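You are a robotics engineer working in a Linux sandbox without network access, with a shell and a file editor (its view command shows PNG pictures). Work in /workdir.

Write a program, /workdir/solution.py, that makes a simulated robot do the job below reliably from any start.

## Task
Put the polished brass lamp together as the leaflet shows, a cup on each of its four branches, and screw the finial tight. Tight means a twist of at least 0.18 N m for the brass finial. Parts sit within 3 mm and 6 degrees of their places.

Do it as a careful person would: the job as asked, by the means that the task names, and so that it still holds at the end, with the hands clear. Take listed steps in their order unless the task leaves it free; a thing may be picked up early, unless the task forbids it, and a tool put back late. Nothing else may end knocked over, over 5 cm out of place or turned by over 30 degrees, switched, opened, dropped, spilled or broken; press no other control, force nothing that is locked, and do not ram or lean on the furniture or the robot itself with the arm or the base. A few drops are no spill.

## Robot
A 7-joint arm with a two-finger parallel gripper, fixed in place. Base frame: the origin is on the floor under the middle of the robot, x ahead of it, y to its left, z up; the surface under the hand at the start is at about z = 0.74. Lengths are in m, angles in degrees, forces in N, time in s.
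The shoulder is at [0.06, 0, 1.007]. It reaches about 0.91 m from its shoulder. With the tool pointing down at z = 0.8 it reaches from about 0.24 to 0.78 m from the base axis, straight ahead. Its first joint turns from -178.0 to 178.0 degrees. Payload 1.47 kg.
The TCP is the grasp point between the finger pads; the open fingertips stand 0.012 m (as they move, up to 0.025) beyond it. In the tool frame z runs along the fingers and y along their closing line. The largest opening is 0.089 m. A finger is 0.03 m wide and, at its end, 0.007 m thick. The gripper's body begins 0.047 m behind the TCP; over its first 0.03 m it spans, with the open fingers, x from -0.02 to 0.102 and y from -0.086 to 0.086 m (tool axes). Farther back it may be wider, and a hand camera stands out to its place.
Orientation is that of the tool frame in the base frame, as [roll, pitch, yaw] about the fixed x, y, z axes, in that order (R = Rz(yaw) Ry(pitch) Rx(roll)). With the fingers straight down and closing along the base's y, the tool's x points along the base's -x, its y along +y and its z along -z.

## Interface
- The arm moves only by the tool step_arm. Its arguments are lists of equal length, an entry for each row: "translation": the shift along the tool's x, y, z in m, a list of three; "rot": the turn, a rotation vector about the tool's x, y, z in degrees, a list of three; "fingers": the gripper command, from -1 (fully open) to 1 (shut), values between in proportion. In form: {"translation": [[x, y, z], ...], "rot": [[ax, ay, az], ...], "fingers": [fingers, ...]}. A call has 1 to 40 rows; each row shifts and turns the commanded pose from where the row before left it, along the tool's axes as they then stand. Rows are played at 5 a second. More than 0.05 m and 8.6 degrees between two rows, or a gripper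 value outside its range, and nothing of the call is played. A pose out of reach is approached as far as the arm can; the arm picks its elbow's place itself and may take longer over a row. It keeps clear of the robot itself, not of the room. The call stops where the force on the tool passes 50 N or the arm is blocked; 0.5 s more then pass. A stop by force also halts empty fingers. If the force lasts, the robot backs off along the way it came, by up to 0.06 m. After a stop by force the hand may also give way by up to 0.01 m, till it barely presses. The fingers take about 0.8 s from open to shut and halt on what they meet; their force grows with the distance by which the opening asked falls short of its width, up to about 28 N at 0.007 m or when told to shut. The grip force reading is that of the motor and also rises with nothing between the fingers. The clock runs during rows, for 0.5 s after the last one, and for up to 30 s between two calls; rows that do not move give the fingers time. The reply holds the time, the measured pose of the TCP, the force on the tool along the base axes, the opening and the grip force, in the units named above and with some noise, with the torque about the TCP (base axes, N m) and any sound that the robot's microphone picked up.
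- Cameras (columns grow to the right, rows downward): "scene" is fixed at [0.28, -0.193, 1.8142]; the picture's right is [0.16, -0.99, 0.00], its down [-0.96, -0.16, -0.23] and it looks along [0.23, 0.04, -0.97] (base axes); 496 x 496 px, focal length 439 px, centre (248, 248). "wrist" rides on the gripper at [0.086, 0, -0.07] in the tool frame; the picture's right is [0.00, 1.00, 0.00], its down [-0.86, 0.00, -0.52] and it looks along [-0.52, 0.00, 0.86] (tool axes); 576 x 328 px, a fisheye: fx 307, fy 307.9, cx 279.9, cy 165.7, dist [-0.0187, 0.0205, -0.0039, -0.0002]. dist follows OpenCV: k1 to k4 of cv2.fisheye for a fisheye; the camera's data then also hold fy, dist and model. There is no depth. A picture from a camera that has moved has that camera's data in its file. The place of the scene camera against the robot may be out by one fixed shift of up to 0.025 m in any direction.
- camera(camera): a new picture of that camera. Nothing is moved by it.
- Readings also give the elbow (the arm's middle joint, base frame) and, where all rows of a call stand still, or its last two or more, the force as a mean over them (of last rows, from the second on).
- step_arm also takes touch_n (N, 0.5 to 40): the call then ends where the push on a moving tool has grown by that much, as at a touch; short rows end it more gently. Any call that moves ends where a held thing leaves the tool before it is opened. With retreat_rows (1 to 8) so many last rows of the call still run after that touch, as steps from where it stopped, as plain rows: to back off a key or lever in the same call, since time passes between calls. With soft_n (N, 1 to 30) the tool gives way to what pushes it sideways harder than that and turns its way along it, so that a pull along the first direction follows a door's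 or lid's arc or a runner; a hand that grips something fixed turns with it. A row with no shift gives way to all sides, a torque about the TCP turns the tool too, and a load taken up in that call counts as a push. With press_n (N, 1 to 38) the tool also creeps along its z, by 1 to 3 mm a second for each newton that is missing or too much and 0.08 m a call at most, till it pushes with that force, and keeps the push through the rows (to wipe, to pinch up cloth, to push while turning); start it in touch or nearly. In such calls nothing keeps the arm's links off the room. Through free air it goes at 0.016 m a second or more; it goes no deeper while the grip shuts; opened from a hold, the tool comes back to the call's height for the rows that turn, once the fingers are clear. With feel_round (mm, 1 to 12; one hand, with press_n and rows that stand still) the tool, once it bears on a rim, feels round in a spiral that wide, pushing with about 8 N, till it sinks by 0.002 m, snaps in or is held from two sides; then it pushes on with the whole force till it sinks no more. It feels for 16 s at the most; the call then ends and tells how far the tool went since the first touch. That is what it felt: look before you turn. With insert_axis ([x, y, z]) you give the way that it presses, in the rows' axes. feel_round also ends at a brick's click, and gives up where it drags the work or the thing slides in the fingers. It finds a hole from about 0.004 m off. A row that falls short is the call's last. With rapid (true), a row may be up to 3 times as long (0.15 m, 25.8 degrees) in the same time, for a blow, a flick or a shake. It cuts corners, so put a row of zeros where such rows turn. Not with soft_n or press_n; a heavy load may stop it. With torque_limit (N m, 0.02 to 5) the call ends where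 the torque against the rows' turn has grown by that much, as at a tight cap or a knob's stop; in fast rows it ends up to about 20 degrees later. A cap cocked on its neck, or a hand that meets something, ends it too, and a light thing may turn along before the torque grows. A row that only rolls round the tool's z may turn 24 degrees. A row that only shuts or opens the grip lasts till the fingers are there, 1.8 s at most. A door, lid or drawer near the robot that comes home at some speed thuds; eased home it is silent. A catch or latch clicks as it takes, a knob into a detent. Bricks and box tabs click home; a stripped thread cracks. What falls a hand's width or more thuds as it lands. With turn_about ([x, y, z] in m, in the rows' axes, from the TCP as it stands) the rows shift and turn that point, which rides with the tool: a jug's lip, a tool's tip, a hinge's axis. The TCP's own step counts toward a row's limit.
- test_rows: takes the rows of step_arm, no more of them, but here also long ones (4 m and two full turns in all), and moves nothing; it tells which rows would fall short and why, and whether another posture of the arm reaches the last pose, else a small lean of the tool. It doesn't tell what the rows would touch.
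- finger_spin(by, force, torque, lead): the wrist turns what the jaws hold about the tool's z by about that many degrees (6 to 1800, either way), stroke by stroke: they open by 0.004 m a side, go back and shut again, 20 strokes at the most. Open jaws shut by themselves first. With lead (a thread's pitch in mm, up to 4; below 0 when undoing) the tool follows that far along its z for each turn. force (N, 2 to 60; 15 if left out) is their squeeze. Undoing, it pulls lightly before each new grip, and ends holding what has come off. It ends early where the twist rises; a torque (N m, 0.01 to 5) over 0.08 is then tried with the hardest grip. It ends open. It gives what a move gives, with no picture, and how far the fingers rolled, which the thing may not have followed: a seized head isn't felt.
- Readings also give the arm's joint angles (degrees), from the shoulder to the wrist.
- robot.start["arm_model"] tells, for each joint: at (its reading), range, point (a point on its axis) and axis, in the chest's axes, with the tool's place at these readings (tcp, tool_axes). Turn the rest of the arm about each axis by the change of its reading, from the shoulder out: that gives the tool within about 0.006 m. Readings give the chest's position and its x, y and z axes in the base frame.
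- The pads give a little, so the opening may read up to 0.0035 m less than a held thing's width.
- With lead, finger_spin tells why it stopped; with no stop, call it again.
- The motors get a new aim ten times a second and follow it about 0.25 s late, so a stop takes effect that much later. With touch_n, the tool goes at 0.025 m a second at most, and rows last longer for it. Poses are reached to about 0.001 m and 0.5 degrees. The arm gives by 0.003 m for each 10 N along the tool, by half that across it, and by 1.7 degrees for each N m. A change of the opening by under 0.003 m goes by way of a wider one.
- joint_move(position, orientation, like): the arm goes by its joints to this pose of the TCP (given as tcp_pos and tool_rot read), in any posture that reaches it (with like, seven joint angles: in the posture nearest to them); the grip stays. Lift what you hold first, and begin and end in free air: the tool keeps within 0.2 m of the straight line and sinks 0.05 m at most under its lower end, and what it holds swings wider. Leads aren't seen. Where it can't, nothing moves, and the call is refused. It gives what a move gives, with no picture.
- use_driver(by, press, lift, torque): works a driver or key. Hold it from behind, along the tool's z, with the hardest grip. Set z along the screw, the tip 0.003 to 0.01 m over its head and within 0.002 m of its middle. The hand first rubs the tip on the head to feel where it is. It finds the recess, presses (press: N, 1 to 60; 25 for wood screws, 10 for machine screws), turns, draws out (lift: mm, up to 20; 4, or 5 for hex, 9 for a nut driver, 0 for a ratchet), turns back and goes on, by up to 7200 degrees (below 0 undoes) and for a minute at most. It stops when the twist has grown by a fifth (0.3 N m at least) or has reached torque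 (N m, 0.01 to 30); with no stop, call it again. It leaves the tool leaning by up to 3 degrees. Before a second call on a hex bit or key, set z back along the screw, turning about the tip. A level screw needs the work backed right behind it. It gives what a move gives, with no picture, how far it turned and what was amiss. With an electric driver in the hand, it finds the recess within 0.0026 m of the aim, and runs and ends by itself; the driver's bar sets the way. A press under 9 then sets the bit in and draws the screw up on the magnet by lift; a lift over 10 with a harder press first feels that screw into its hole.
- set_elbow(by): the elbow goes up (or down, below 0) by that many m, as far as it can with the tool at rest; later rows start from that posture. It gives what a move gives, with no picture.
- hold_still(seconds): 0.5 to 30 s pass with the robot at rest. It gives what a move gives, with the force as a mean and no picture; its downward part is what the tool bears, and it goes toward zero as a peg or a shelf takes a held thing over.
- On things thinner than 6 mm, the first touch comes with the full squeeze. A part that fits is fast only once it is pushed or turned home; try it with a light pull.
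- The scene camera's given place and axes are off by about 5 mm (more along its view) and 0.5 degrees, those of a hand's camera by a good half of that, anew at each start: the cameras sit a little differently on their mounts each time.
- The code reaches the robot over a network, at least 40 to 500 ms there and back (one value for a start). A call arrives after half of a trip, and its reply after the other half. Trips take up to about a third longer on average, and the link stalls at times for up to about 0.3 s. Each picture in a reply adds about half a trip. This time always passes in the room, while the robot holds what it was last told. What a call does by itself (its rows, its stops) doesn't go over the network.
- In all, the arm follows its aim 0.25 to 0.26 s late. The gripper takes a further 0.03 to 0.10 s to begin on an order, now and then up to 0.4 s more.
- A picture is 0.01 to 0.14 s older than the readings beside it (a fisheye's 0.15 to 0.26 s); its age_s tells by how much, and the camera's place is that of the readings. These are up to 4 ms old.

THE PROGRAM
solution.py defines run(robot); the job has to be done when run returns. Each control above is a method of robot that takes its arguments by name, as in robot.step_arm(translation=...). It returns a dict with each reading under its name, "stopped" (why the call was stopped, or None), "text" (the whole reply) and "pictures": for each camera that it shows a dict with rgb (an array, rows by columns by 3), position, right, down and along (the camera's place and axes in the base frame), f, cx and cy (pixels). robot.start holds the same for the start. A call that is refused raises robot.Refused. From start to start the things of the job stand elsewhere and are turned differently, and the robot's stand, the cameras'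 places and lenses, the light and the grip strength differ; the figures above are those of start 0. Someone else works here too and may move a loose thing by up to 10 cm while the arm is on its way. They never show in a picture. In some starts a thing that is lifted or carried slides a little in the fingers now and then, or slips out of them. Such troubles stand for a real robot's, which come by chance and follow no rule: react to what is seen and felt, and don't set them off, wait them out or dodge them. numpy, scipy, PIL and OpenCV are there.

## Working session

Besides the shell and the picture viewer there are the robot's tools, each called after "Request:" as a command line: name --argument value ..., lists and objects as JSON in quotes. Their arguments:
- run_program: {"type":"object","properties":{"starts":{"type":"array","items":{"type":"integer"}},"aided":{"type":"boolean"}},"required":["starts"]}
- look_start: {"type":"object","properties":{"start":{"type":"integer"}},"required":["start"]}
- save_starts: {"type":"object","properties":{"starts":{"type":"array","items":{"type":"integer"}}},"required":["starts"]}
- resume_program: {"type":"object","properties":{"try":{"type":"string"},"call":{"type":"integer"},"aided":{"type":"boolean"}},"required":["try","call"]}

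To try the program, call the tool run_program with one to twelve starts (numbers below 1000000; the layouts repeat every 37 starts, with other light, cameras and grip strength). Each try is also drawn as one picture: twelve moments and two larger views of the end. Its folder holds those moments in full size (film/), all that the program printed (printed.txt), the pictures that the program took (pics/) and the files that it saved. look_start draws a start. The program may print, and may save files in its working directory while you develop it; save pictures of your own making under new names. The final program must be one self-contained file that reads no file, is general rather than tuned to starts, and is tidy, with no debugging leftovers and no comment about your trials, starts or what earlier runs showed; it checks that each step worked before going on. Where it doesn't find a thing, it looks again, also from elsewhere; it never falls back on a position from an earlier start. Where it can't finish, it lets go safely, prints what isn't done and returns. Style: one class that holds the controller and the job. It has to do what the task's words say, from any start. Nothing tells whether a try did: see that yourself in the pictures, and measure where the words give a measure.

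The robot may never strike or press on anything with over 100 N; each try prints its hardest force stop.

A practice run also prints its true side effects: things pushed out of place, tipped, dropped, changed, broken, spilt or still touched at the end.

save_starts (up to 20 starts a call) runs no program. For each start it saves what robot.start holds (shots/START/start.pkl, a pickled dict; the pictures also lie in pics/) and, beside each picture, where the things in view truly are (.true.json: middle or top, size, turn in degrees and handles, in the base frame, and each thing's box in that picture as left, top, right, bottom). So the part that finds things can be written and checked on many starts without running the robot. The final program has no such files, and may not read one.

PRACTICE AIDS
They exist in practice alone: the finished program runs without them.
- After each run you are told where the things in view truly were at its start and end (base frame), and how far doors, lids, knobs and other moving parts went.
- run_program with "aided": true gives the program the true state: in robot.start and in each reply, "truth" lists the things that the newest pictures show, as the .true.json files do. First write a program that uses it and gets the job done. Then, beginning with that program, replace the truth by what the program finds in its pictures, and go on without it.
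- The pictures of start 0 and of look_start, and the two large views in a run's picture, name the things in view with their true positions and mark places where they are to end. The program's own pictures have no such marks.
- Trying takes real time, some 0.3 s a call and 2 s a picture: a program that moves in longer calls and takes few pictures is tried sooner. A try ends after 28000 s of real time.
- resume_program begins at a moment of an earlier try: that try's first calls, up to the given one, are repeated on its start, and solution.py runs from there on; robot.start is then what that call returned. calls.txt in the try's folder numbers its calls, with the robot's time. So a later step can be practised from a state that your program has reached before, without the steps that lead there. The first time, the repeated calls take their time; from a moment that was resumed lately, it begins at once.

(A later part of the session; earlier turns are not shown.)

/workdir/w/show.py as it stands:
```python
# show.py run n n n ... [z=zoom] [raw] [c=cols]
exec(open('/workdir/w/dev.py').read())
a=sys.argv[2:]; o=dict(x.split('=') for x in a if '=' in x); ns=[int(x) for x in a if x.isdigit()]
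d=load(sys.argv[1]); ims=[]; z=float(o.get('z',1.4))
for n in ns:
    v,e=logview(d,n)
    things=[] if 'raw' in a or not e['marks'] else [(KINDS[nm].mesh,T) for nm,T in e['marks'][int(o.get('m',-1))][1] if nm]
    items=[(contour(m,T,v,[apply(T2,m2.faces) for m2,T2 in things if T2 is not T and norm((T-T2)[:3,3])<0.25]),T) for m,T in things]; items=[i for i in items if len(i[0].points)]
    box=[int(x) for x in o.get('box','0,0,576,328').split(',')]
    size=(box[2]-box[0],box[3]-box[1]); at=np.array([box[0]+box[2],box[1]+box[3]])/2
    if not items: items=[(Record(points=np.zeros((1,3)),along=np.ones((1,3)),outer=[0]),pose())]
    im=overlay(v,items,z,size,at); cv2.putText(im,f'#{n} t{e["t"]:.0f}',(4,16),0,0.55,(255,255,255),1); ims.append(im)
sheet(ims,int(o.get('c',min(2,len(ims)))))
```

```bash
cd /workdir; f=runs/017_start5/printed.txt; sed -n '33,39p;46,71p;148,167p' $f | cut -c1-220
```

```text
==  146.7 PICK collar [408.9 291.6 740. ] ln0.0 hd0 grip 56 pitch -0 cost 0.87 [39.89  0.45 -0.24 -0.   -0.    5.11]
      sag 0.018 [-59.  35.  59.  69.  12.  96.  86.]
    159.7 #22 sight collar [408.9 291.6 740. ] ln0.0 hd0 q[68] | true brass collar d[-0.1 -0.4 -0. ] tilt 0 
       163.8 play 3 touch_n=5.0 [408.9 292.2 765.8] F [0.6 0.4 0.1] T [0.0, 0.05, -0.01] w 0.068 
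    163.8 #23 sight collar [408.5 291.2 740. ] ln0.0 hd0 q[62] | true brass collar d[-0.5 -0.8  0. ] tilt 0 
       168.2 play 1 touch_n=5.0 [408.7 291.9 762.4] F [-0.5  0.7  0.2] T [-0.01, 0.02, 0.04] w 0.068 
Trouble: the fingers did not close on the collar
==  232.6 PICK collar [409.  290.9 740. ] ln0.0 hd0 grip 56 pitch -0 cost 0.91 [ 39.81   0.45  -0.24  -0.     0.   -24.81]
    268.4 #40 sight collar [408.6 290.9 740. ] ln0.0 hd0 q[65] | true brass collar d[-0.4 -1.1  0. ] tilt 0 
       272.5 play 4 touch_n=5.0 [409.4 290.6 764.9] F [0.2 0.2 0.1] T [0.01, 0.0, 0.0] w 0.0686 
    272.5 #41 sight collar [408.1 290.9 740. ] ln0.0 hd0 q[54] | true brass collar d[-0.9 -1.1  0. ] tilt 0 
       277.0 play 1 touch_n=5.0 [408.5 291.  762.3] F [-0.1 -0.4 -0.3] T [0.01, 0.01, -0.02] w 0.0686 
    283.1 #42 find_in_hand [ 1.2  0.6 12.7] pitch -0.9 roll -0.0 w0.0552 q[53] | true brass collar d[ 0.8 -0.6  1.5] tilt 0 
    283.1 PLACE lamp [600.9 -16.8 820. ] ln0.0 hd-105 -42 cost 0.81 [ -1.67   0.54   0.02   0.88  -0.01 -88.3 ]
    291.1 #43 find_in_hand [ 1.4  0.7 13.5] pitch -0.8 roll -0.1 w0.0552 q[56] | true brass collar d[-0.2 -0.8  1.4] tilt 1 
    291.1 #43 track foot+1 [600.9 -17.  740. ] ln0.0 hd0 q0.67 len718 | true lamp foot d[-0.2 -1.   0.5] tilt 0 
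    293.2 #44 find_in_hand [ 1.8  0.7 12.7] pitch -0.8 roll -0.5 w0.0552 q[53] | true brass collar d[-1.1 -1.5  1.9] tilt 1 
    293.2 #44 track foot+1 [600.6 -17.1 740. ] ln0.0 hd0 q0.68 len752 | true lamp foot d[-0.4 -1.1  0.5] tilt 0 
       298.4 play 4 touch_n=3.0 [ 601.5  -14.9 1004.6] F [ 0.6 -1.  -3.2] T [-0.03, 0.0, 0.01] w 0.0552 row 4: the force on the tool changed 
       310.2 play 3 press_n=4.0 feel_round=3.0 [600.8 -15.9 938. ] F [ 0.3  0.2 -2.6] T [0.02, 0.02, 0.05] w 0.0552 row 3: it sank and bears again, or is
    310.2 #44 engage depth 67.7 
    310.2 #44 lower above 97.3 F [ 0.3  0.2 -2.6] 
       314.2 play 14  [601.2 -24.8 937.3] F [-0.8 -3.  -2.4] T [-0.04, 0.0, 0.05] w 0.0521 
    314.2 #44 pivot w 0.0521 F [-0.8 -3.  -2.4] 
       316.2 play 4 touch_n=6.6 [601.2 -24.8 906.3] F [-0.7 -0.4 -2.2] T [-0.02, 0.0, 0.0] w 0.0521 
       318.1 play 4 touch_n=6.6 [600.5 -24.9 876.8] F [ 0.8 -0.7 -1.7] T [-0.06, 0.01, -0.02] w 0.0521 
       320.1 play 4 touch_n=6.6 [601.2 -25.2 846.4] F [ 0.1  0.5 -1.8] T [-0.06, 0.03, 0.03] w 0.0521 
       321.6 play 6 touch_n=6.6 [601.1 -25.7 842.5] F [-0.6 -0.9  0.9] T [0.01, 0.06, 0.0] w 0.0521 row 4: the force on the tool changed 
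       322.9 play 5 touch_n=6.6 [601.2 -25.8 841.7] F [-0.2  0.4 -2.2] T [-0.02, 0.02, -0.02] w 0.0521 row 3: the force on the tool changed 
       324.4 play 5 touch_n=6.6 [601.2 -25.6 841.8] F [-0.5  0.2 -1.6] T [-0.02, 0.01, 0.01] w 0.0521 row 4: the force on the tool changed 
    324.4 #44 lower above 3.1 F [-0.5  0.2 -1.6] 
    326.8 #45 track collar+0 [600.9 -17.7 820.5] ln0.0 hd-105 q0.53 len488 | true brass collar d[-0.1 -0.7  0.5] tilt 0 
    326.8 #45 seated collar True off [0. 0. 0.] 
==  511.2 PICK branch [ 428.9 -115.6  757.4] ln4.1 hd64 grip 7 pitch 4 cost 0.31 [-13.48   0.39  -0.22   0.26   1.13  77.02]
    518.9 #64 sight branch [ 429.6 -115.5  759.7] ln5.2 hd64 q[64] | true lamp branch d[ 0.  -0.3  0.9] tilt 4 
       522.2 play 4 touch_n=5.0 [441.4 -89.9 793.1] F [0.  0.6 0.4] T [0.01, 0.01, 0.01] w 0.0188 
    522.2 #65 sight branch [ 429.8 -115.8  760.9] ln5.5 hd64 q[64] | true lamp branch d[ 0.5 -0.6  1.8] tilt 4 
       526.8 play 1 touch_n=5.0 [441.1 -89.7 791.4] F [0.3 0.8 0.1] T [0.0, 0.0, 0.02] w 0.0188 
    532.4 #66 find_in_hand [-0.5  0.3 14.1] pitch 4.5 roll -0.1 w0.0068 q[60] | true lamp branch d[0.2 0.1 1.8] tilt 4 
    532.4 PLACE lamp [617.   -6.8 920. ] ln0.0 hd31 None cost 0.09 [ 0.66  0.58  0.01  2.37 -3.79 30.86]
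    537.5 #67 find_in_hand [ 0.1  0.6 14.4] pitch 4.7 roll 0.6 w0.0068 q[44, 42, 32, 26, 28, 29, 31, 39, 35] | true lamp branch d[-0.1 -0.4  0.9] tilt 2 
    537.5 #67 track foot+5 [600.8 -16.8 740. ] ln0.0 hd-0 q0.52 len1162 | true lamp foot d[-0.2 -0.7  0.5] tilt 0 
    537.5 #67 track branch ring+0 [600.7 -17.8 900. ] ln0.0 hd33 q0.59 len350 | true branch ring d[-0.3 -0.8  0. ] tilt 0 
    541.7 #68 find_in_hand [-0.2  0.3 16.1] pitch 3.7 roll 0.8 w0.0068 q[47, 45, 34, 40, 31, 32, 35, 44, 36] | true lamp branch d[0.1 0.1 1.4] tilt 2 
    541.7 #68 track foot+5 [600.7 -16.5 740. ] ln0.0 hd-0 q0.54 len1137 | true lamp foot d[-0.4 -0.5  0.5] tilt 0 
    541.7 #68 track branch ring+0 [600.6 -17.8 900. ] ln0.0 hd34 q0.37 len190 | true branch ring d[-0.4 -0.8  0. ] tilt 0 
       548.8 play 4 touch_n=3.0 [637.    6.2 973.9] F [ 0.2 -1.   0.4] T [-0.06, 0.06, 0.02] w 0.0068 row 4: the force on the tool changed 
       553.5 play 3 press_n=4.0 feel_round=3.0 [636.9   7.7 955.5] F [ 0.4 -0.4  0.9] T [0.0, 0.08, -0.01] w 0.0068 row 3: it sank and bears again, or is
    553.5 #68 engage depth 17.7 
       554.9 play 3 touch_n=4.9 [637.1   7.7 955.1] F [ 0.2 -0.4 -0.8] T [-0.02, 0.0, 0.01] w 0.0068 row 3: the force on the tool changed 
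    554.9 #68 lower above 0.0 F [ 0.2 -0.4 -0.8] 
    557.4 #69 track branch+0 [617.1  -7.6 920.9] ln2.8 hd34 q0.46 len586 | true lamp branch d[ 0.  -0.8  1. ] tilt 3 
    557.4 #69 seated branch True off [1.1 0.  0.9] 
```

```bash
cd /workdir; for s in 19 29 31; do f=runs/017_start$s/printed.txt; echo "#### $s"; grep -n "PICK\|Trouble\|Not done\|assembled\|seated.*False\|engage\|sag\|heard\|PLACE table" $f | cut -c1-150; done
```

```text
#### 19
6:==   54.5 PICK vase stem [374.4 110.4 740. ] ln0.0 hd-0 grip 42 pitch -10 cost 1.30 [19.32  0.33 -0.24  0.75  9.97 -4.32]
11:      sag 0.016 [-39. -28.  42. 108.  16. 103. -14.]
14:      sag 0.016 [-39. -28.  42. 108.  16. 103. -14.]
20:    121.1 #20 engage depth 7.2 
35:==  140.2 PICK collar [335.5 335.5 740. ] ln0.0 hd-0 grip 56 pitch -0 cost 0.87 [50.61  0.43 -0.24 -0.    0.   -5.61]
40:      sag 0.022 [-27. -23.  62. 101.  20.  90. -12.]
43:      sag 0.016 [-27. -23.  62. 101.  20.  90. -12.]
49:    179.6 #26 engage depth 7.6 
62:==  197.2 PICK large dish [481.2 282.  740. ] ln0.0 hd-0 grip 26 pitch -0 cost 1.36 [33.8   0.51 -0.23 -0.    0.   -3.8 ]
68:Trouble: stopped in row 8: the held thing left the tool; the commanded pose is now the measured one
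75:==  279.8 PICK large dish [477.7 281.  740. ] ln0.0 hd-0 grip 26 pitch -0 cost 1.41 [33.93  0.5  -0.23 -0.01 -0.   26.07]
87:    344.3 #50 engage depth 6.2 
103:==  363.6 PICK beaded stem [389.5 461.  740. ] ln0.0 hd-0 grip 32 pitch 0 cost 0.80 [54.44  0.57 -0.23 -0.   -0.    5.56]
115:    399.9 #56 engage depth 7.1 
129:==  415.6 PICK branch ring [657.1 256.7 740. ] ln0.0 hd3 grip 57 pitch -0 cost 0.96 [23.27  0.65 -0.24  0.    0.    6.73]
141:    452.5 #62 engage depth 6.8 
153:==  466.1 PICK branch [ 288.  -219.8  758.5] ln4.7 hd-22 grip 7 pitch 5 cost 0.14 [-42.32   0.34  -0.22   0.8    0.29  20.15]
168:    521.5 #68 engage depth 18.3 
173:==  524.8 PICK branch [642.3  19.4 759.2] ln5.0 hd61 grip 7 pitch -15 cost 1.05 [  4.55   0.6   -0.22 -16.62  11.13  56.54]
208:    635.5 #77 engage depth -7.3 EXC
209:Trouble: the arm fell short of its aim
210:      sag 0.215 [-128.  -82.   36.   92.   77.  136.  175.]
211:    638.2 PLACE table [363.3 238.8 759.4] ln4.2 hd30 None cost 0.03 [37.81  0.41 -0.19  0.91  6.43 -8.21]
212:      sag 0.212 [-128.  -82.   36.   92.   77.  136.  176.]
213:Trouble: the arm fell short of its aim
214:      sag 0.241 [-138.  -88.   26.   91.   88.  148.  175.]
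215:    642.8 PLACE table [363.3 238.8 759.4] ln4.2 hd30 None cost 0.03 [37.81  0.41 -0.19  0.91  6.43 -8.21]
216:      sag 0.241 [-138.  -88.   26.   91.   88.  148.  175.]
217:Trouble: the arm fell short of its aim
218:      sag 0.241 [-138.  -88.   26.   91.   88.  148.  175.]
219:    647.4 PLACE table [363.3 238.8 759.4] ln4.2 hd30 None cost 0.03 [37.81  0.41 -0.19  0.91  6.43 -8.21]
220:      sag 0.241 [-138.  -88.   26.   91.   88.  148.  175.]
221:Trouble: the arm fell short of its aim
222:      sag 0.241 [-138.  -88.   26.   91.   88.  148.  175.]
223:    652.0 PLACE table [363.3 238.8 759.4] ln4.2 hd30 None cost 0.03 [37.81  0.41 -0.19  0.91  6.43 -8.21]
224:      sag 0.241 [-138.  -88.   26.   91.   88.  148.  175.]
225:Trouble: the arm fell short of its aim
226:      sag 0.241 [-138.  -88.   26.   91.   88.  148.  175.]
227:    656.6 PLACE table [363.3 238.8 759.4] ln4.2 hd30 None cost 0.03 [37.81  0.41 -0.19  0.91  6.43 -8.21]
228:      sag 0.241 [-138.  -88.   26.   91.   88.  148.  175.]
229:Trouble: the arm fell short of its aim
230:      sag 0.241 [-138.  -88.   26.   91.   88.  148.  175.]
231:    661.2 PLACE table [363.3 238.8 759.4] ln4.2 hd30 None cost 0.03 [37.81  0.41 -0.19  0.91  6.43 -8.21]
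232:      sag 0.241 [-138.  -88.   26.   91.   88.  148.  175.]
#### 29
6:==   57.7 PICK vase stem [339.4 115.4 740. ] ln0.0 hd-0 grip 42 pitch -10 cost 1.37 [22.4   0.3  -0.24  1.29  9.92 -7.4 ]
8:Trouble: the vase stem is not where it was seen
14:==  129.2 PICK vase stem [365.7  26.3 740. ] ln0.0 hd0 grip 42 pitch -10 cost 1.36 [ 4.89  0.31 -0.24  0.85  9.96 -4.89]
26:    190.9 #33 engage depth 6.6 
41:==  210.2 PICK collar [595.1 340.3 740. ] ln0.0 hd-0 grip 56 pitch 0 cost 0.93 [32.45  0.63 -0.24  0.   -0.   -2.45]
53:    247.1 #39 engage depth 6.7 
69:==  265.7 PICK large dish [490.4 189.1 740. ] ln0.0 hd-0 grip 26 pitch -0 cost 1.41 [23.72  0.47 -0.23 -0.01 -0.    6.28]
70:      sag 0.016 [ 13.  29. -54.  70.  59. 115.  62.]
82:    313.4 #45 engage depth 6.3 
98:==  332.0 PICK beaded stem [395.  397.4 740. ] ln0.0 hd0 grip 32 pitch 0 cost 0.82 [49.86  0.52 -0.23 -0.    0.   -4.86]
110:    370.9 #51 engage depth 5.8 
122:==  385.0 PICK branch ring [380.1 321.9 740. ] ln0.0 hd46 grip 57 pitch 0 cost 0.87 [45.16  0.45 -0.24  0.   -0.   -0.16]
134:    423.6 #57 engage depth 6.9 
147:==  437.7 PICK branch [ 291.1 -173.8  757.9] ln4.7 hd-88 grip 7 pitch 5 cost 0.19 [-40.84   0.31  -0.22  -0.76   0.81 -46.97]
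161:    473.0 #63 engage depth 6.7 
166:==  477.0 PICK branch [ 506.6 -159.4  759.3] ln4.8 hd177 grip 7 pitch -5 cost 0.08 [-20.72   0.45  -0.22   1.15   0.37  17.75]
181:    515.3 #69 engage depth 13.5 
185:      heard thud 518.4
187:    519.6 #70 seated branch False off [0. 0. 0.] 
194:    537.1 #74 seated branch False off [0. 0. 0.] 
195:Trouble: the branch is not seen in its place
205:==  613.7 PICK branch [567.9  63.2 762.4] ln88.4 hd139 grip 21 pitch -98 cost 2.70 [13.61  0.46 -0.22 -5.64  8.26 35.05]
207:Trouble: the branch has moved
217:==  714.9 PICK branch [565.7  55.7 748.1] ln87.8 hd135 grip 21 pitch -53 cost 3.42 [ 12.95   0.45  -0.23  20.15 -28.69  31.24]
222:      sag 0.015 [ 47. -32. -33. 128.  -1.  48. -34.]
225:      sag 0.017 [ 47. -32. -33. 128.  -1.  49. -34.]
232:      heard thud 768.3
235:    780.9 #118 engage depth 81.5 
238:    783.0 #119 seated branch False off [0. 0. 0.] 
245:    799.6 #123 seated branch False off [0. 0. 0.] 
246:Trouble: the branch is not seen in its place
256:==  872.3 PICK branch [414.1  62.5 746. ] ln91.2 hd142 grip 21 pitch -101 cost 3.02 [  21.3     0.32   -0.23    8.49   -6.56 -149.16]
265:    921.9 #143 engage depth -46.8 EXC
266:Trouble: the lamp is not where it was seen
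267:    926.2 PLACE table [472.2 172.1 745.9] ln90.7 hd150 None cost 0.79 [  31.78    0.41   -0.2     8.66   -8.83 -152.51]
280:== 1017.3 PICK branch [473.2 172.4 746.6] ln91.1 hd151 grip 12 pitch 65 cost 2.99 [27.01  0.43 -0.24  3.14 27.89 -2.2 ]
286:Trouble: the branch is not in the fingers as it was
287:   1063.6 PLACE table [472.9 171.6 745.9] ln90.3 hd151  cost -1.00 [26.9   0.43 -0.18  3.95 27.39 -2.08]
289:Trouble: the branch is not in the fingers as it was
290:   1072.6 PLACE table [472.9 171.6 745.9] ln90.3 hd151  cost -1.00 [26.9   0.43 -0.18  3.95 27.39 -2.08]
#### 31
6:==   64.3 PICK vase stem [ 371.6 -228.9  740. ] ln0.0 hd0 grip 42 pitch 0 cost 1.27 [-36.3    0.39  -0.24  -0.    -0.     6.3 ]
18:    134.3 #20 engage depth 6.5 
33:==  155.4 PICK collar [425.8 404.4 740. ] ln0.0 hd-0 grip 56 pitch 0 cost 0.80 [47.86  0.55 -0.24 -0.    0.   -2.86]
36:Trouble: the hand met something on its way to the collar
43:==  240.3 PICK collar [459.1 348.9 740. ] ln0.0 hd-0 grip 56 pitch 0 cost 0.80 [41.16  0.53 -0.24 -0.   -0.    3.84]
55:    305.9 #43 engage depth 6.6 
69:==  324.5 PICK large dish [351.6 143.3 740. ] ln0.0 hd0 grip 26 pitch -0 cost 1.49 [26.17  0.32 -0.23 -0.01 -0.    3.83]
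81:    374.3 #49 engage depth 5.9 
97:==  395.1 PICK beaded stem [486.8 115.4 740. ] ln0.0 hd-0 grip 32 pitch 0 cost 0.83 [15.12  0.44 -0.23 -0.    0.   -0.12]
109:    438.3 #55 engage depth 7.4 
121:==  454.5 PICK branch ring [595.6 133.6 740. ] ln0.0 hd17 grip 57 pitch -0 cost 0.81 [ 14.     0.55  -0.24   0.    -0.   -14.  ]
133:    496.4 #61 engage depth 7.2 
144:==  509.5 PICK branch [ 433.9 -175.   759.8] ln5.4 hd8 grip 7 pitch 5 cost 0.18 [-23.14   0.44  -0.22   0.77   0.47  31.25]
166:    561.2 #68 engage depth -13.6 EXC
167:Trouble: the lamp is not where it was seen
168:    566.8 PLACE table [383.3 278.8 759.4] ln4.2 hd30 None cost 0.22 [ 40.16   0.46  -0.19   1.79   7.61 -11.27]
180:==  652.6 PICK branch [384.6 280.4 757.9] ln4.7 hd30 grip 7 pitch 5 cost 0.06 [ 40.25   0.46  -0.22  -1.18   0.22 -10.37]
211:    789.1 #94 engage depth -12.0 EXC
212:Trouble: the branch does not go on
213:    791.1 PLACE table [383.3 278.8 759.4] ln4.2 hd30 None cost 0.25 [40.12  0.45 -0.19 -0.86 -1.23 -9.59]
224:==  895.8 PICK branch [383.4 279.4 757.5] ln4.6 hd30 grip 7 pitch 5 cost 0.07 [ 40.15   0.45  -0.22   0.52  -0.09 -10.  ]
255:   1032.6 #126 engage depth -14.0 EXC
256:Trouble: the branch does not go on
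257:   1034.6 PLACE table [383.3 278.8 759.4] ln4.2 hd30 None cost 0.25 [40.08  0.45 -0.19 -1.08 -1.63 -9.68]
269:== 1115.3 PICK branch [383.7 278.  760. ] ln4.6 hd31 grip 7 pitch 5 cost 0.06 [40.06  0.45 -0.22  0.02 -0.   -9.35]
299:   1238.7 #152 engage depth 5.2 
303:      heard thud 1242.5
305:   1243.9 #153 seated branch False off [0. 0. 0.] 
310:   1263.5 #157 seated branch False off [0. 0. 0.] 
311:Trouble: the branch is not seen in its place
319:== 1364.0 PICK branch [ 715.2 -149.4  746.7] ln91.0 hd155 grip 12 pitch -113 cost 4.84 [ -11.7     0.64   -0.23   14.03  -14.36 -141.01]
331:   1442.1 #184 engage depth -7.2 EXC
332:Trouble: the branch is not in the fingers as it was
333:Trouble: the arm fell short of its aim
334:      sag 0.175 [  38.   67. -103.  136. -176.  160.  161.]
335:   1449.5 PLACE table [411.9 258.2 745.9] ln90.7 hd90 None cost 0.65 [ 39.98   0.46  -0.2  -20.06  -5.35  95.96]
336:      sag 0.171 [  38.   67. -103.  136. -176.  159.  161.]
```

```bash
cd /workdir; sed -n '62,68p;153,210p' runs/017_start19/printed.txt | cut -c1-200; echo; sed -n '166,187p' runs/017_start29/printed.txt | cut -c1-200
```

```text
==  197.2 PICK large dish [481.2 282.  740. ] ln0.0 hd-0 grip 26 pitch -0 cost 1.36 [33.8   0.51 -0.23 -0.    0.   -3.8 ]
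    210.6 #28 sight large dish [480.3 281.1 740. ] ln0.0 hd0 q[57] | true large oil dish d[-1.7  0.1 -0. ] tilt 0 
       214.1 play 4 touch_n=5.0 [481.9 280.8 779. ] F [ 0.4 -0.6 -0.1] T [0.0, 0.0, -0.02] w 0.0384 
    214.1 #29 sight large dish [480.5 280.6 740. ] ln0.0 hd0 q[42] | true large oil dish d[-1.5 -0.4 -0. ] tilt 0 
       218.2 play 1 touch_n=5.0 [479.9 280.5 776.8] F [1.3 0.2 0.3] T [0.0, 0.0, 0.01] w 0.0384 
       222.8 play 11  [480.  281.3 993. ] F [-0.5  0.2  1.1] T [-0.03, -0.02, 0.03] w 0.0 row 8: the held thing left the tool; 
Trouble: stopped in row 8: the held thing left the tool; the commanded pose is now the measured one
==  466.1 PICK branch [ 288.  -219.8  758.5] ln4.7 hd-22 grip 7 pitch 5 cost 0.14 [-42.32   0.34  -0.22   0.8    0.29  20.15]
    474.0 #64 sight branch [ 287.9 -219.5  757.9] ln4.2 hd-22 q[56] | true lamp branch d[-1.   0.4 -0.2] tilt 4 
       477.1 play 3 touch_n=5.0 [ 313.1 -229.6  792.9] F [1.2 0.7 0.1] T [0.01, 0.03, 0.0] w 0.0184 
    477.1 #65 sight branch [ 287.9 -219.5  757.3] ln3.9 hd-22 q[55] | true lamp branch d[-0.9  0.3 -0.5] tilt 4 
       481.1 play 1 touch_n=5.0 [ 311.8 -229.5  787.8] F [-0.1  1.1 -0.2] T [-0.02, 0.03, -0.04] w 0.0184 
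    486.4 #66 find_in_hand [ 0.7  0.2 13.7] pitch 5.9 roll -0.1 w0.0068 q[60] | true lamp branch d[-1.5  0.3 -1. ] tilt 4 
    486.4 PLACE lamp [552.    5.4 920. ] ln0.0 hd2 None cost 0.03 [ 0.72  0.52  0.01  0.26 -5.87  1.51]
    491.9 #67 find_in_hand [ 2.6  0.  10.7] pitch 13.4 roll 0.7 w0.0068 q[42, 43, 31, 44, 33, 26, 33, 39, 35] | true lamp branch d[-1.2 -0.2  0.2] tilt 1 
    491.9 #67 track foot+5 [533.1   5.5 740. ] ln0.0 hd-0 q0.43 len1098 | true lamp foot d[-0.9  0.5  0.5] tilt 0 
    491.9 #67 track branch ring+0 [533.3   6.2 900. ] ln0.0 hd-87 q0.58 len358 | true branch ring d[-0.7  0.2  0. ] tilt 0 
    495.9 #68 find_in_hand [ 0.4  0.3 12.6] pitch 6.1 roll 0.0 w0.0068 q[48, 39, 33, 28, 29, 27, 50] | true lamp branch d[-0.6  0.2 -0.8] tilt 8 
    495.9 #68 track foot+5 [531.9   4.6 740. ] ln0.0 hd-0 q0.48 len915 | true lamp foot d[-2.1 -0.4  0.5] tilt 0 
    495.9 #68 track branch ring+0 [532.7   5.8 900. ] ln0.0 hd-92 q0.36 len48 | true branch ring d[-1.3 -0.2  0. ] tilt 0 
       502.4 play 4 touch_n=3.0 [575.7   5.3 967.1] F [-1.2  0.2 -0.9] T [-0.01, 0.01, -0.02] w 0.0068 row 4: the force on the tool changed 
       521.5 play 3 press_n=4.0 feel_round=3.0 [575.5   5.1 951.3] F [0.8 0.3 2. ] T [0.02, -0.02, -0.04] w 0.0068 
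    521.5 #68 engage depth 18.3 
       522.7 play 3 touch_n=4.9 [576.3   4.6 950.6] F [1.4 0.2 1.2] T [0.0, -0.03, 0.0] w 0.0068 row 3: the force on the tool changed 
    522.7 #68 lower above -0.9 F [1.4 0.2 1.2] 
    524.8 #69 track branch+0 [552.7   5.1 921.3] ln1.6 hd0 q0.38 len602 | true lamp branch d[-1.2  0.2  2.2] tilt 3 
    524.8 #69 seated branch True off [ 1.5 -0.1  1.3] 
==  524.8 PICK branch [642.3  19.4 759.2] ln5.0 hd61 grip 7 pitch -15 cost 1.05 [  4.55   0.6   -0.22 -16.62  11.13  56.54]
    532.4 #70 sight branch [643.5  20.  760.2] ln4.4 hd62 q[54] | true lamp branch d[0.6 1.3 2. ] tilt 4 
       535.6 play 3 touch_n=5.0 [660.5  49.6 793.2] F [-0.3  0.1 -0.6] T [0.03, 0.0, -0.02] w 0.0183 
    535.6 #71 sight branch [643.2  19.3 759.2] ln4.4 hd62 q[50] | true lamp branch d[0.3 0.6 1. ] tilt 4 
       539.6 play 1 touch_n=5.0 [657.9  47.5 789. ] F [-0.4  0.6 -0.1] T [0.0, 0.0, 0.0] w 0.0183 
    545.1 #72 find_in_hand [ 0.4  0.  13.8] pitch -16.1 roll -0.0 w0.0067 q[46, 32, 18, 31, 21, 22, 23, 32, 36] | true lamp branch d[0.3 0.8 0.4] tilt 4 
    545.1 PLACE lamp [533.2  24.3 920. ] ln0.0 hd88 None cost 0.20 [  6.47   0.48   0.01 -15.89   2.28  81.95]
    550.4 #73 find_in_hand [-0.2 -0.7 14.6] pitch -15.8 roll -0.8 w0.0067 q[49, 37, 25, 36, 24, 25, 23, 34, 40] | true lamp branch d[ 0.2  0.1 -0.3] tilt 1 
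    550.4 #73 track foot+6 [533.1   4.4 740. ] ln0.0 hd0 q0.37 len1873 | true lamp foot d[-0.9 -0.6  0.5] tilt 0 
    550.4 #73 track branch ring+1 [533.6   4.9 900. ] ln0.0 hd-90 q0.37 len1051 | true branch ring d[-0.4 -0.1  0. ] tilt 0 
    554.5 #74 find_in_hand [ 0.1 -0.6 14.2] pitch -15.6 roll -0.6 w0.0067 q[51] | true lamp branch d[-0.1 -0.6 -0.2] tilt 1 
    554.5 #74 track foot+6 [533.4   4.4 740. ] ln0.0 hd0 q0.39 len2064 | true lamp foot d[-0.6 -0.6  0.5] tilt 0 
    554.5 #74 track branch ring+1 [533.7   4.9 900. ] ln0.0 hd-89 q0.32 len1006 | true branch ring d[-0.3 -0.1  0. ] tilt 0 
    554.5 #74 track branch ring+1 [534.2   4.6 900. ] ln0.0 hd-159 q0.43 len351 | true branch ring d[ 0.2 -0.4  0. ] tilt 0 
       565.8 play 4 touch_n=3.0 [578.8  20.5 970.6] F [-1.5 -0.4  0.1] T [0.02, 0.07, -0.03] w 0.0067 row 3: the force on the tool changed 
       583.0 play 3 press_n=4.0 feel_round=3.0 [581.2  20.7 970. ] F [0.2 1.1 3.7] T [-0.01, 0.11, 0.0] w 0.0067 
    583.9 #75 find_in_hand [-0.8  0.  15. ] pitch -14.5 roll -1.5 w0.0067 q[43, 27, 21, 31, 22, 22, 20, 31, 35] | true lamp branch d[-1.1 -1.2 -1. ] tilt 1 
    583.9 #75 track foot+6 [532.3   4.4 740. ] ln0.0 hd0 q0.31 len2014 | true lamp foot d[-1.7 -0.6  0.5] tilt 0 
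    583.9 #75 track branch ring+1 [532.4   5.  900. ] ln0.0 hd-158 q0.15 len1026 | true branch ring d[-0.6 -0.   0. ] tilt 0 
    583.9 #75 track branch ring+1 [532.2   5.2 900. ] ln0.0 hd99 q0.37 len367 | true branch ring d[-0.8  0.2  0. ] tilt 0 
       594.2 play 15  [539.1 -40.1 977.5] F [0.1 5.2 2.5] T [0.34, -0.01, 0.03] w 0.0067 
    594.2 #76 find_in_hand [-0.6  1.1 14.2] pitch -13.1 roll -1.2 w0.0067 q[43, 29, 23, 33, 21, 22, 23, 27, 36] | true lamp branch d[-0.6  0.9  0.4] tilt 2 
    594.2 #76 track foot+6 [532.9   5.2 740. ] ln0.0 hd0 q0.28 len2262 | true lamp foot d[-1.1  0.2  0.5] tilt 0 
    594.2 #76 track branch ring+1 [532.7   5.8 900. ] ln0.0 hd99 q0.12 len1086 | true branch ring d[-1.3  0.8 -1. ] tilt 6 
    594.2 #76 track branch ring+1 [532.4   5.7 900. ] ln0.0 hd12 q0.30 len394 | true branch ring d[-1.6  0.7 -1. ] tilt 6 
       604.4 play 11  [487.1  -8.2 977.1] F [3.  1.3 5.1] T [0.03, -0.29, 0.03] w 0.0067 
       605.2 play 1  [485.7  -6.8 976.5] F [ 4.4 -2.   5.5] T [-0.04, -0.34, -0.03] w 0.007 
       606.1 play 1  [485.4  -5.  976.3] F [ 1.5 -2.9  9.1] T [0.0, -0.21, -0.03] w 0.0066 
       607.4 play 4 touch_n=3.0 [485.1  -6.  976.6] F [-0.2 -0.3  2.3] T [-0.03, -0.06, -0.03] w 0.0066 row 3: the force on the tool changed 
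       624.2 play 3 press_n=4.0 feel_round=3.0 [482.2  -0.8 976. ] F [1.2 0.2 1.9] T [0.03, -0.22, -0.03] w 0.0066 
    625.1 #77 find_in_hand [ 0.6  1.2 14.5] pitch -2.3 roll -0.0 w0.0066 q[29, 34, 30, 39, 34, 26, 21, 20, 28] | true lamp branch d[ 0.   1.5 -0.3] tilt 10 
    625.1 #77 track foot+6 [534.    5.2 740. ] ln0.0 hd0 q0.26 len2085 | true lamp foot d[-0.   0.2  0.5] tilt 0 
    625.1 #77 track branch ring+1 [534.4   5.2 900. ] ln0.0 hd13 q0.12 len1004 | true branch ring d[-0.6  1.2  0. ] tilt 0 
    625.1 #77 track branch ring+1 [534.9   5.  900. ] ln0.0 hd-90 q0.43 len359 | true branch ring d[-0.1  1.   0. ] tilt 0 
       635.5 play 15  [509.9  28.2 979. ] F [-10.5   9.3   4. ] T [0.15, 0.22, -0.02] w 0.0066 
    635.5 #77 engage depth -7.3 EXC
Trouble: the arm fell short of its aim
      sag 0.215 [-128.  -82.   36.   92.   77.  136.  175.]

==  477.0 PICK branch [ 506.6 -159.4  759.3] ln4.8 hd177 grip 7 pitch -5 cost 0.08 [-20.72   0.45  -0.22   1.15   0.37  17.75]
    483.2 #65 sight branch [ 506.9 -160.3  761.6] ln5.6 hd177 q[52] | true lamp branch d[ 0.5 -0.8  2.6] tilt 4 
       486.1 play 3 touch_n=5.0 [ 477.3 -159.   795. ] F [-0.1 -0.9  0.2] T [-0.01, -0.02, 0.0] w 0.0182 
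    486.1 #66 sight branch [ 506.4 -160.   760.1] ln5.0 hd177 q[54] | true lamp branch d[ 0.  -0.5  1.5] tilt 4 
       489.6 play 1 touch_n=5.0 [ 478.5 -158.3  791.3] F [-0.1 -0.1  0.7] T [-0.02, -0.01, -0.02] w 0.0182 
    494.7 #67 find_in_hand [ 0.6 -0.3 13.6] pitch -4.9 roll -0.1 w0.0067 q[41, 26, 19, 29, 25, 23, 39, 34, 22] | true lamp branch d[-0.8  0.2  1.2] tilt 4 
    494.7 PLACE lamp [571.1 -11.  920. ] ln0.0 hd180 None cost 0.01 [-1.33  0.49  0.01  0.01  4.94  1.39]
    499.8 #68 find_in_hand [ 0.4  0.  13.9] pitch -5.0 roll -0.4 w0.0067 q[40, 26, 14, 24, 25, 17, 39, 37, 25] | true lamp branch d[0.1 0.3 1.3] tilt 1 
    499.8 #68 track foot+6 [590.1  -9.7 740. ] ln0.0 hd0 q0.44 len1633 | true lamp foot d[-0.9  1.3  0.5] tilt 0 
    499.8 #68 track branch ring+1 [590.3 -10.2 900. ] ln0.0 hd-91 q0.54 len899 | true branch ring d[-0.7 -0.2  0. ] tilt 0 
    503.3 #69 find_in_hand [-0.1  0.3 21.1] pitch -20.9 roll -3.8 w0.0067 q[20, 21, 15, 16, 16, 16, 22, 24, 25] | true lamp branch d[ 1.7 -0.9 -9. ] tilt 1 
    503.3 #69 track foot+6 [590.3  -9.7 740. ] ln0.0 hd0 q0.46 len1794 | true lamp foot d[-0.7  1.3  0.5] tilt 0 
    503.3 #69 track branch ring+1 [590.5 -10.1 900. ] ln0.0 hd-91 q0.53 len1100 | true branch ring d[-0.5 -0.1  0. ] tilt 0 
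       509.1 play 4 touch_n=3.0 [553.5 -11.  979.2] F [ 0.9 -0.2  0. ] T [-0.02, -0.04, 0.0] w 0.0067 row 3: the force on the tool changed 
       515.3 play 3 press_n=4.0 feel_round=3.0 [547.5  -9.2 963.2] F [0.3 0.3 0.4] T [0.01, -0.01, 0.02] w 0.0067 row 3: it sank and bears again, or is
    515.3 #69 engage depth 13.5 
       516.3 play 5 touch_n=4.9 [547.2  -9.4 963. ] F [-0.5 -0.3 -0.3] T [-0.02, 0.0, 0.01] w 0.0067 row 3: the force on the tool changed 
       517.5 play 5 touch_n=4.9 [547.   -9.3 963. ] F [-1.1 -0.4  0.6] T [0.0, -0.01, 0.0] w 0.0067 row 3: the force on the tool changed 
    517.5 #69 lower above 4.4 F [-1.1 -0.4  0.6] 
      heard thud 518.4
    519.6 #70 track branch+0 [571.9 -10.7 920.2] ln1.4 hd179 q0.16 len426 | true branch ring d[-61.8  -0.4  19.1] tilt 0 
    519.6 #70 seated branch False off [0. 0. 0.] 
```

```bash
cd /workdir; sed -n '33,36p;144,167p;180,196p' runs/017_start31/printed.txt | cut -c1-200; grep -n "seated branch ring\|track branch ring" runs/017_start31/printed.txt | head -3
```

```text
==  155.4 PICK collar [425.8 404.4 740. ] ln0.0 hd-0 grip 56 pitch 0 cost 0.80 [47.86  0.55 -0.24 -0.    0.   -2.86]
    168.8 #22 sight collar [425.9 403.6 740. ] ln0.0 hd0 q[65] | true brass collar d[-0.1  0.6 -0. ] tilt 0 
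       173.1 play 4 touch_n=5.0 [426.1 403.8 771.8] F [ 0.2 -0.7  0.8] T [-0.02, -0.02, 0.0] w 0.0689 row 4: the force on the tool changed 
Trouble: the hand met something on its way to the collar
==  509.5 PICK branch [ 433.9 -175.   759.8] ln5.4 hd8 grip 7 pitch 5 cost 0.18 [-23.14   0.44  -0.22   0.77   0.47  31.25]
    518.8 #63 sight branch [ 433.6 -175.2  758.7] ln5.0 hd8 q[63] | true lamp branch d[-0.4  0.8  0.1] tilt 4 
       522.3 play 4 touch_n=5.0 [ 461.9 -171.9  792.2] F [-0.8 -0.5 -0.8] T [0.02, 0.01, 0.03] w 0.0188 
    522.3 #64 sight branch [ 433.6 -175.4  759. ] ln5.0 hd8 q[55] | true lamp branch d[-0.5  0.8  0.4] tilt 4 
       527.2 play 1 touch_n=5.0 [ 460.5 -171.9  789.5] F [ 0.4 -0.1  0.3] T [0.01, 0.0, 0.02] w 0.0188 
    532.8 #65 find_in_hand [-0.  -0.5 14.5] pitch 6.4 roll 0.6 w0.0068 q[59] | true lamp branch d[-1.   0.2 -0.4] tilt 4 
    532.8 PLACE lamp [567.4 -17.9 920. ] ln0.0 hd31 None cost 0.07 [-0.61  0.53  0.01  2.87 -5.73 31.61]
    537.8 #66 find_in_hand [-0.  -0.2 15. ] pitch 6.5 roll 0.5 w0.0068 q[50] | true lamp branch d[-1.1  0.3 -0.5] tilt 2 
    537.8 #66 track foot+5 [551.6 -26.8 740. ] ln0.0 hd-0 q0.56 len1135 | true lamp foot d[-0.4  1.2  0.5] tilt 0 
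    537.8 #66 track branch ring+0 [551.7 -26.4 900. ] ln0.0 hd-58 q0.57 len352 | true branch ring d[-0.3  0.6  0. ] tilt 0 
    540.6 #67 find_in_hand [ 0.3 -0.6 14.9] pitch 6.1 roll 0.6 w0.0068 q[51] | true lamp branch d[-0.9  0.6 -0.4] tilt 2 
    540.6 #67 track foot+5 [551.4 -27.1 740. ] ln0.0 hd-0 q0.54 len1033 | true lamp foot d[-0.6  0.9  0.5] tilt 0 
    540.6 #67 track branch ring+0 [551.8 -26.5 900. ] ln0.0 hd-57 q0.30 len154 | true branch ring d[-0.2  0.5  0. ] tilt 0 
    540.6 #67 track branch ring+0 [551.8 -26.5 900. ] ln0.0 hd174 q0.32 len160 | true branch ring d[-0.2  0.5  0. ] tilt 0 
       549.4 play 16  [551.6 -68.5 974.8] F [11.   0.  -1.2] T [0.05, -0.36, -0.27] w 0.0074 
       550.3 play 1  [547.1 -69.3 976.7] F [11.6  0.7 -2.3] T [0.05, -0.41, -0.22] w 0.0074 
       551.4 play 1  [547.5 -69.2 976.6] F [12.3  0.5 -0.7] T [0.07, -0.39, -0.24] w 0.0074 
       552.9 play 4 touch_n=3.0 [551.5 -69.7 976. ] F [ 9.4 -0.4 -3.7] T [-0.04, -0.24, -0.2] w 0.0074 row 3: the force on the tool changed 
       560.3 play 3 press_n=4.0 feel_round=3.0 [559.8 -74.7 971.2] F [1.5 1.5 3.2] T [0.12, -0.05, -0.01] w 0.0069 
       561.2 play 1  [549.3 -69.1 986. ] F [11.4 -2.4 -0.7] T [-0.07, -0.32, -0.25] w 0.0072 
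    561.2 #68 find_in_hand [-0.   0.7 15.4] pitch -3.6 roll -0.3 w0.0072 q[32, 26, 24, 28, 28, 27, 33, 29, 24] | true lamp branch d[-1.  -1.2  1.7] tilt 2 
    561.2 #68 track foot+5 [551.7 -28.  740. ] ln0.0 hd-0 q0.10 len1074 | true lamp foot d[ 7.6 20.  -0.5] tilt 1 
    561.2 #68 engage depth -13.6 EXC
Trouble: the lamp is not where it was seen
==  652.6 PICK branch [384.6 280.4 757.9] ln4.7 hd30 grip 7 pitch 5 cost 0.06 [ 40.25   0.46  -0.22  -1.18   0.22 -10.37]
    680.5 #86 sight branch [383.7 280.4 758.8] ln5.4 hd29 q[54] | true lamp branch d[-1.2  0.  -0.1] tilt 4 
       684.1 play 3 touch_n=5.0 [409.4 291.8 793.2] F [-0.2  0.3 -0.4] T [0.0, 0.0, 0.01] w 0.0186 
    684.1 #87 sight branch [384.1 280.4 759.7] ln5.4 hd29 q[58] | true lamp branch d[-0.9  0.2  0.8] tilt 4 
       689.0 play 1 touch_n=5.0 [408.1 293.5 789.8] F [-0.4  0.2  0. ] T [0.0, -0.03, 0.01] w 0.0186 
    694.6 #88 find_in_hand [ 0.5 -0.6 12.7] pitch 5.8 roll 0.7 w0.0069 q[54] | true lamp branch d[-1.1  0.3  0.6] tilt 4 
    694.6 PLACE lamp [563.6 -48.8 920. ] ln0.0 hd-7 None cost 0.08 [-5.63  0.53  0.01 -0.79 -5.75 -1.03]
    700.9 #89 find_in_hand [-0.5 -0.4 13.9] pitch 5.6 roll 0.8 w0.0069 q[44, 38, 33, 39, 33, 33, 38, 42, 38] | true lamp branch d[-0.9  1.   0.3] tilt 3 
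    700.9 #89 track foot+5 [544.4 -46.9 740. ] ln0.0 hd-0 q0.53 len1074 | true lamp foot d[-0.6  1.   0.5] tilt 0 
    700.9 #89 track branch ring+0 [545.  -46.7 900. ] ln0.0 hd174 q0.54 len326 | true branch ring d[-1.   0.3  0. ] tilt 0 
    704.8 #90 find_in_hand [-0.8 -0.7 14.1] pitch 5.6 roll 1.0 w0.0069 q[44, 41, 35, 42, 37, 33, 37, 43, 36] | true lamp branch d[-1.4  1.2 -0. ] tilt 2 
    704.8 #90 track foot+5 [543.9 -46.6 740. ] ln0.0 hd-0 q0.49 len982 | true lamp foot d[-1.1  1.4  0.5] tilt 0 
    704.8 #90 track branch ring+0 [544.7 -46.5 900. ] ln0.0 hd174 q0.41 len116 | true branch ring d[-1.3  0.5  0. ] tilt 0 
       712.9 play 4 touch_n=3.0 [588.4 -52.3 972.3] F [-0.7  0.   0.3] T [0.01, 0.05, -0.01] w 0.0069 row 4: the force on the tool changed 
       730.3 play 3 press_n=4.0 feel_round=3.0 [589.  -55.3 972. ] F [-0.2 -0.5  3.8] T [0.02, 0.07, 0.01] w 0.0069 
    731.3 #91 find_in_hand [ 0.1 -0.4 13.3] pitch 5.6 roll 0.7 w0.0069 q[48, 46, 35, 32, 35, 32, 38, 45, 44] | true lamp branch d[-1.2  0.2 -0.2] tilt 2 
    731.3 #91 track foot+5 [544.1 -46.9 740. ] ln0.0 hd-0 q0.51 len1074 | true lamp foot d[-0.9  1.1  0.5] tilt 0 
142:    509.5 #62 track branch ring+0 [551.8 -27.  900.9] ln0.1 hd-59 q0.37 len706 | true branch ring d[-0.2 -0.   1. ] tilt 0 
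143:    509.5 #62 seated branch ring True off [0. 0. 0.] 
153:    537.8 #66 track branch ring+0 [551.7 -26.4 900. ] ln0.0 hd-58 q0.57 len352 | true branch ring d[-0.3  0.6  0. ] tilt 0 
```

```bash
cd /workdir; export OMP_NUM_THREADS=1; python w/show.py 017_start29 67 68 69 raw box=170,40,400,328 z=2.2 c=3; cp w/m0.png w/a.png; python w/show.py 017_start31 65 66 67 raw box=170,40,400,328 z=2.2 c=3; python -c "
import cv2,numpy as np
cv2.imwrite('w/m0.png',np.vstack([cv2.imread('w/a.png'),cv2.imread('w/m0.png')]))"
```

```text
(no output)
```

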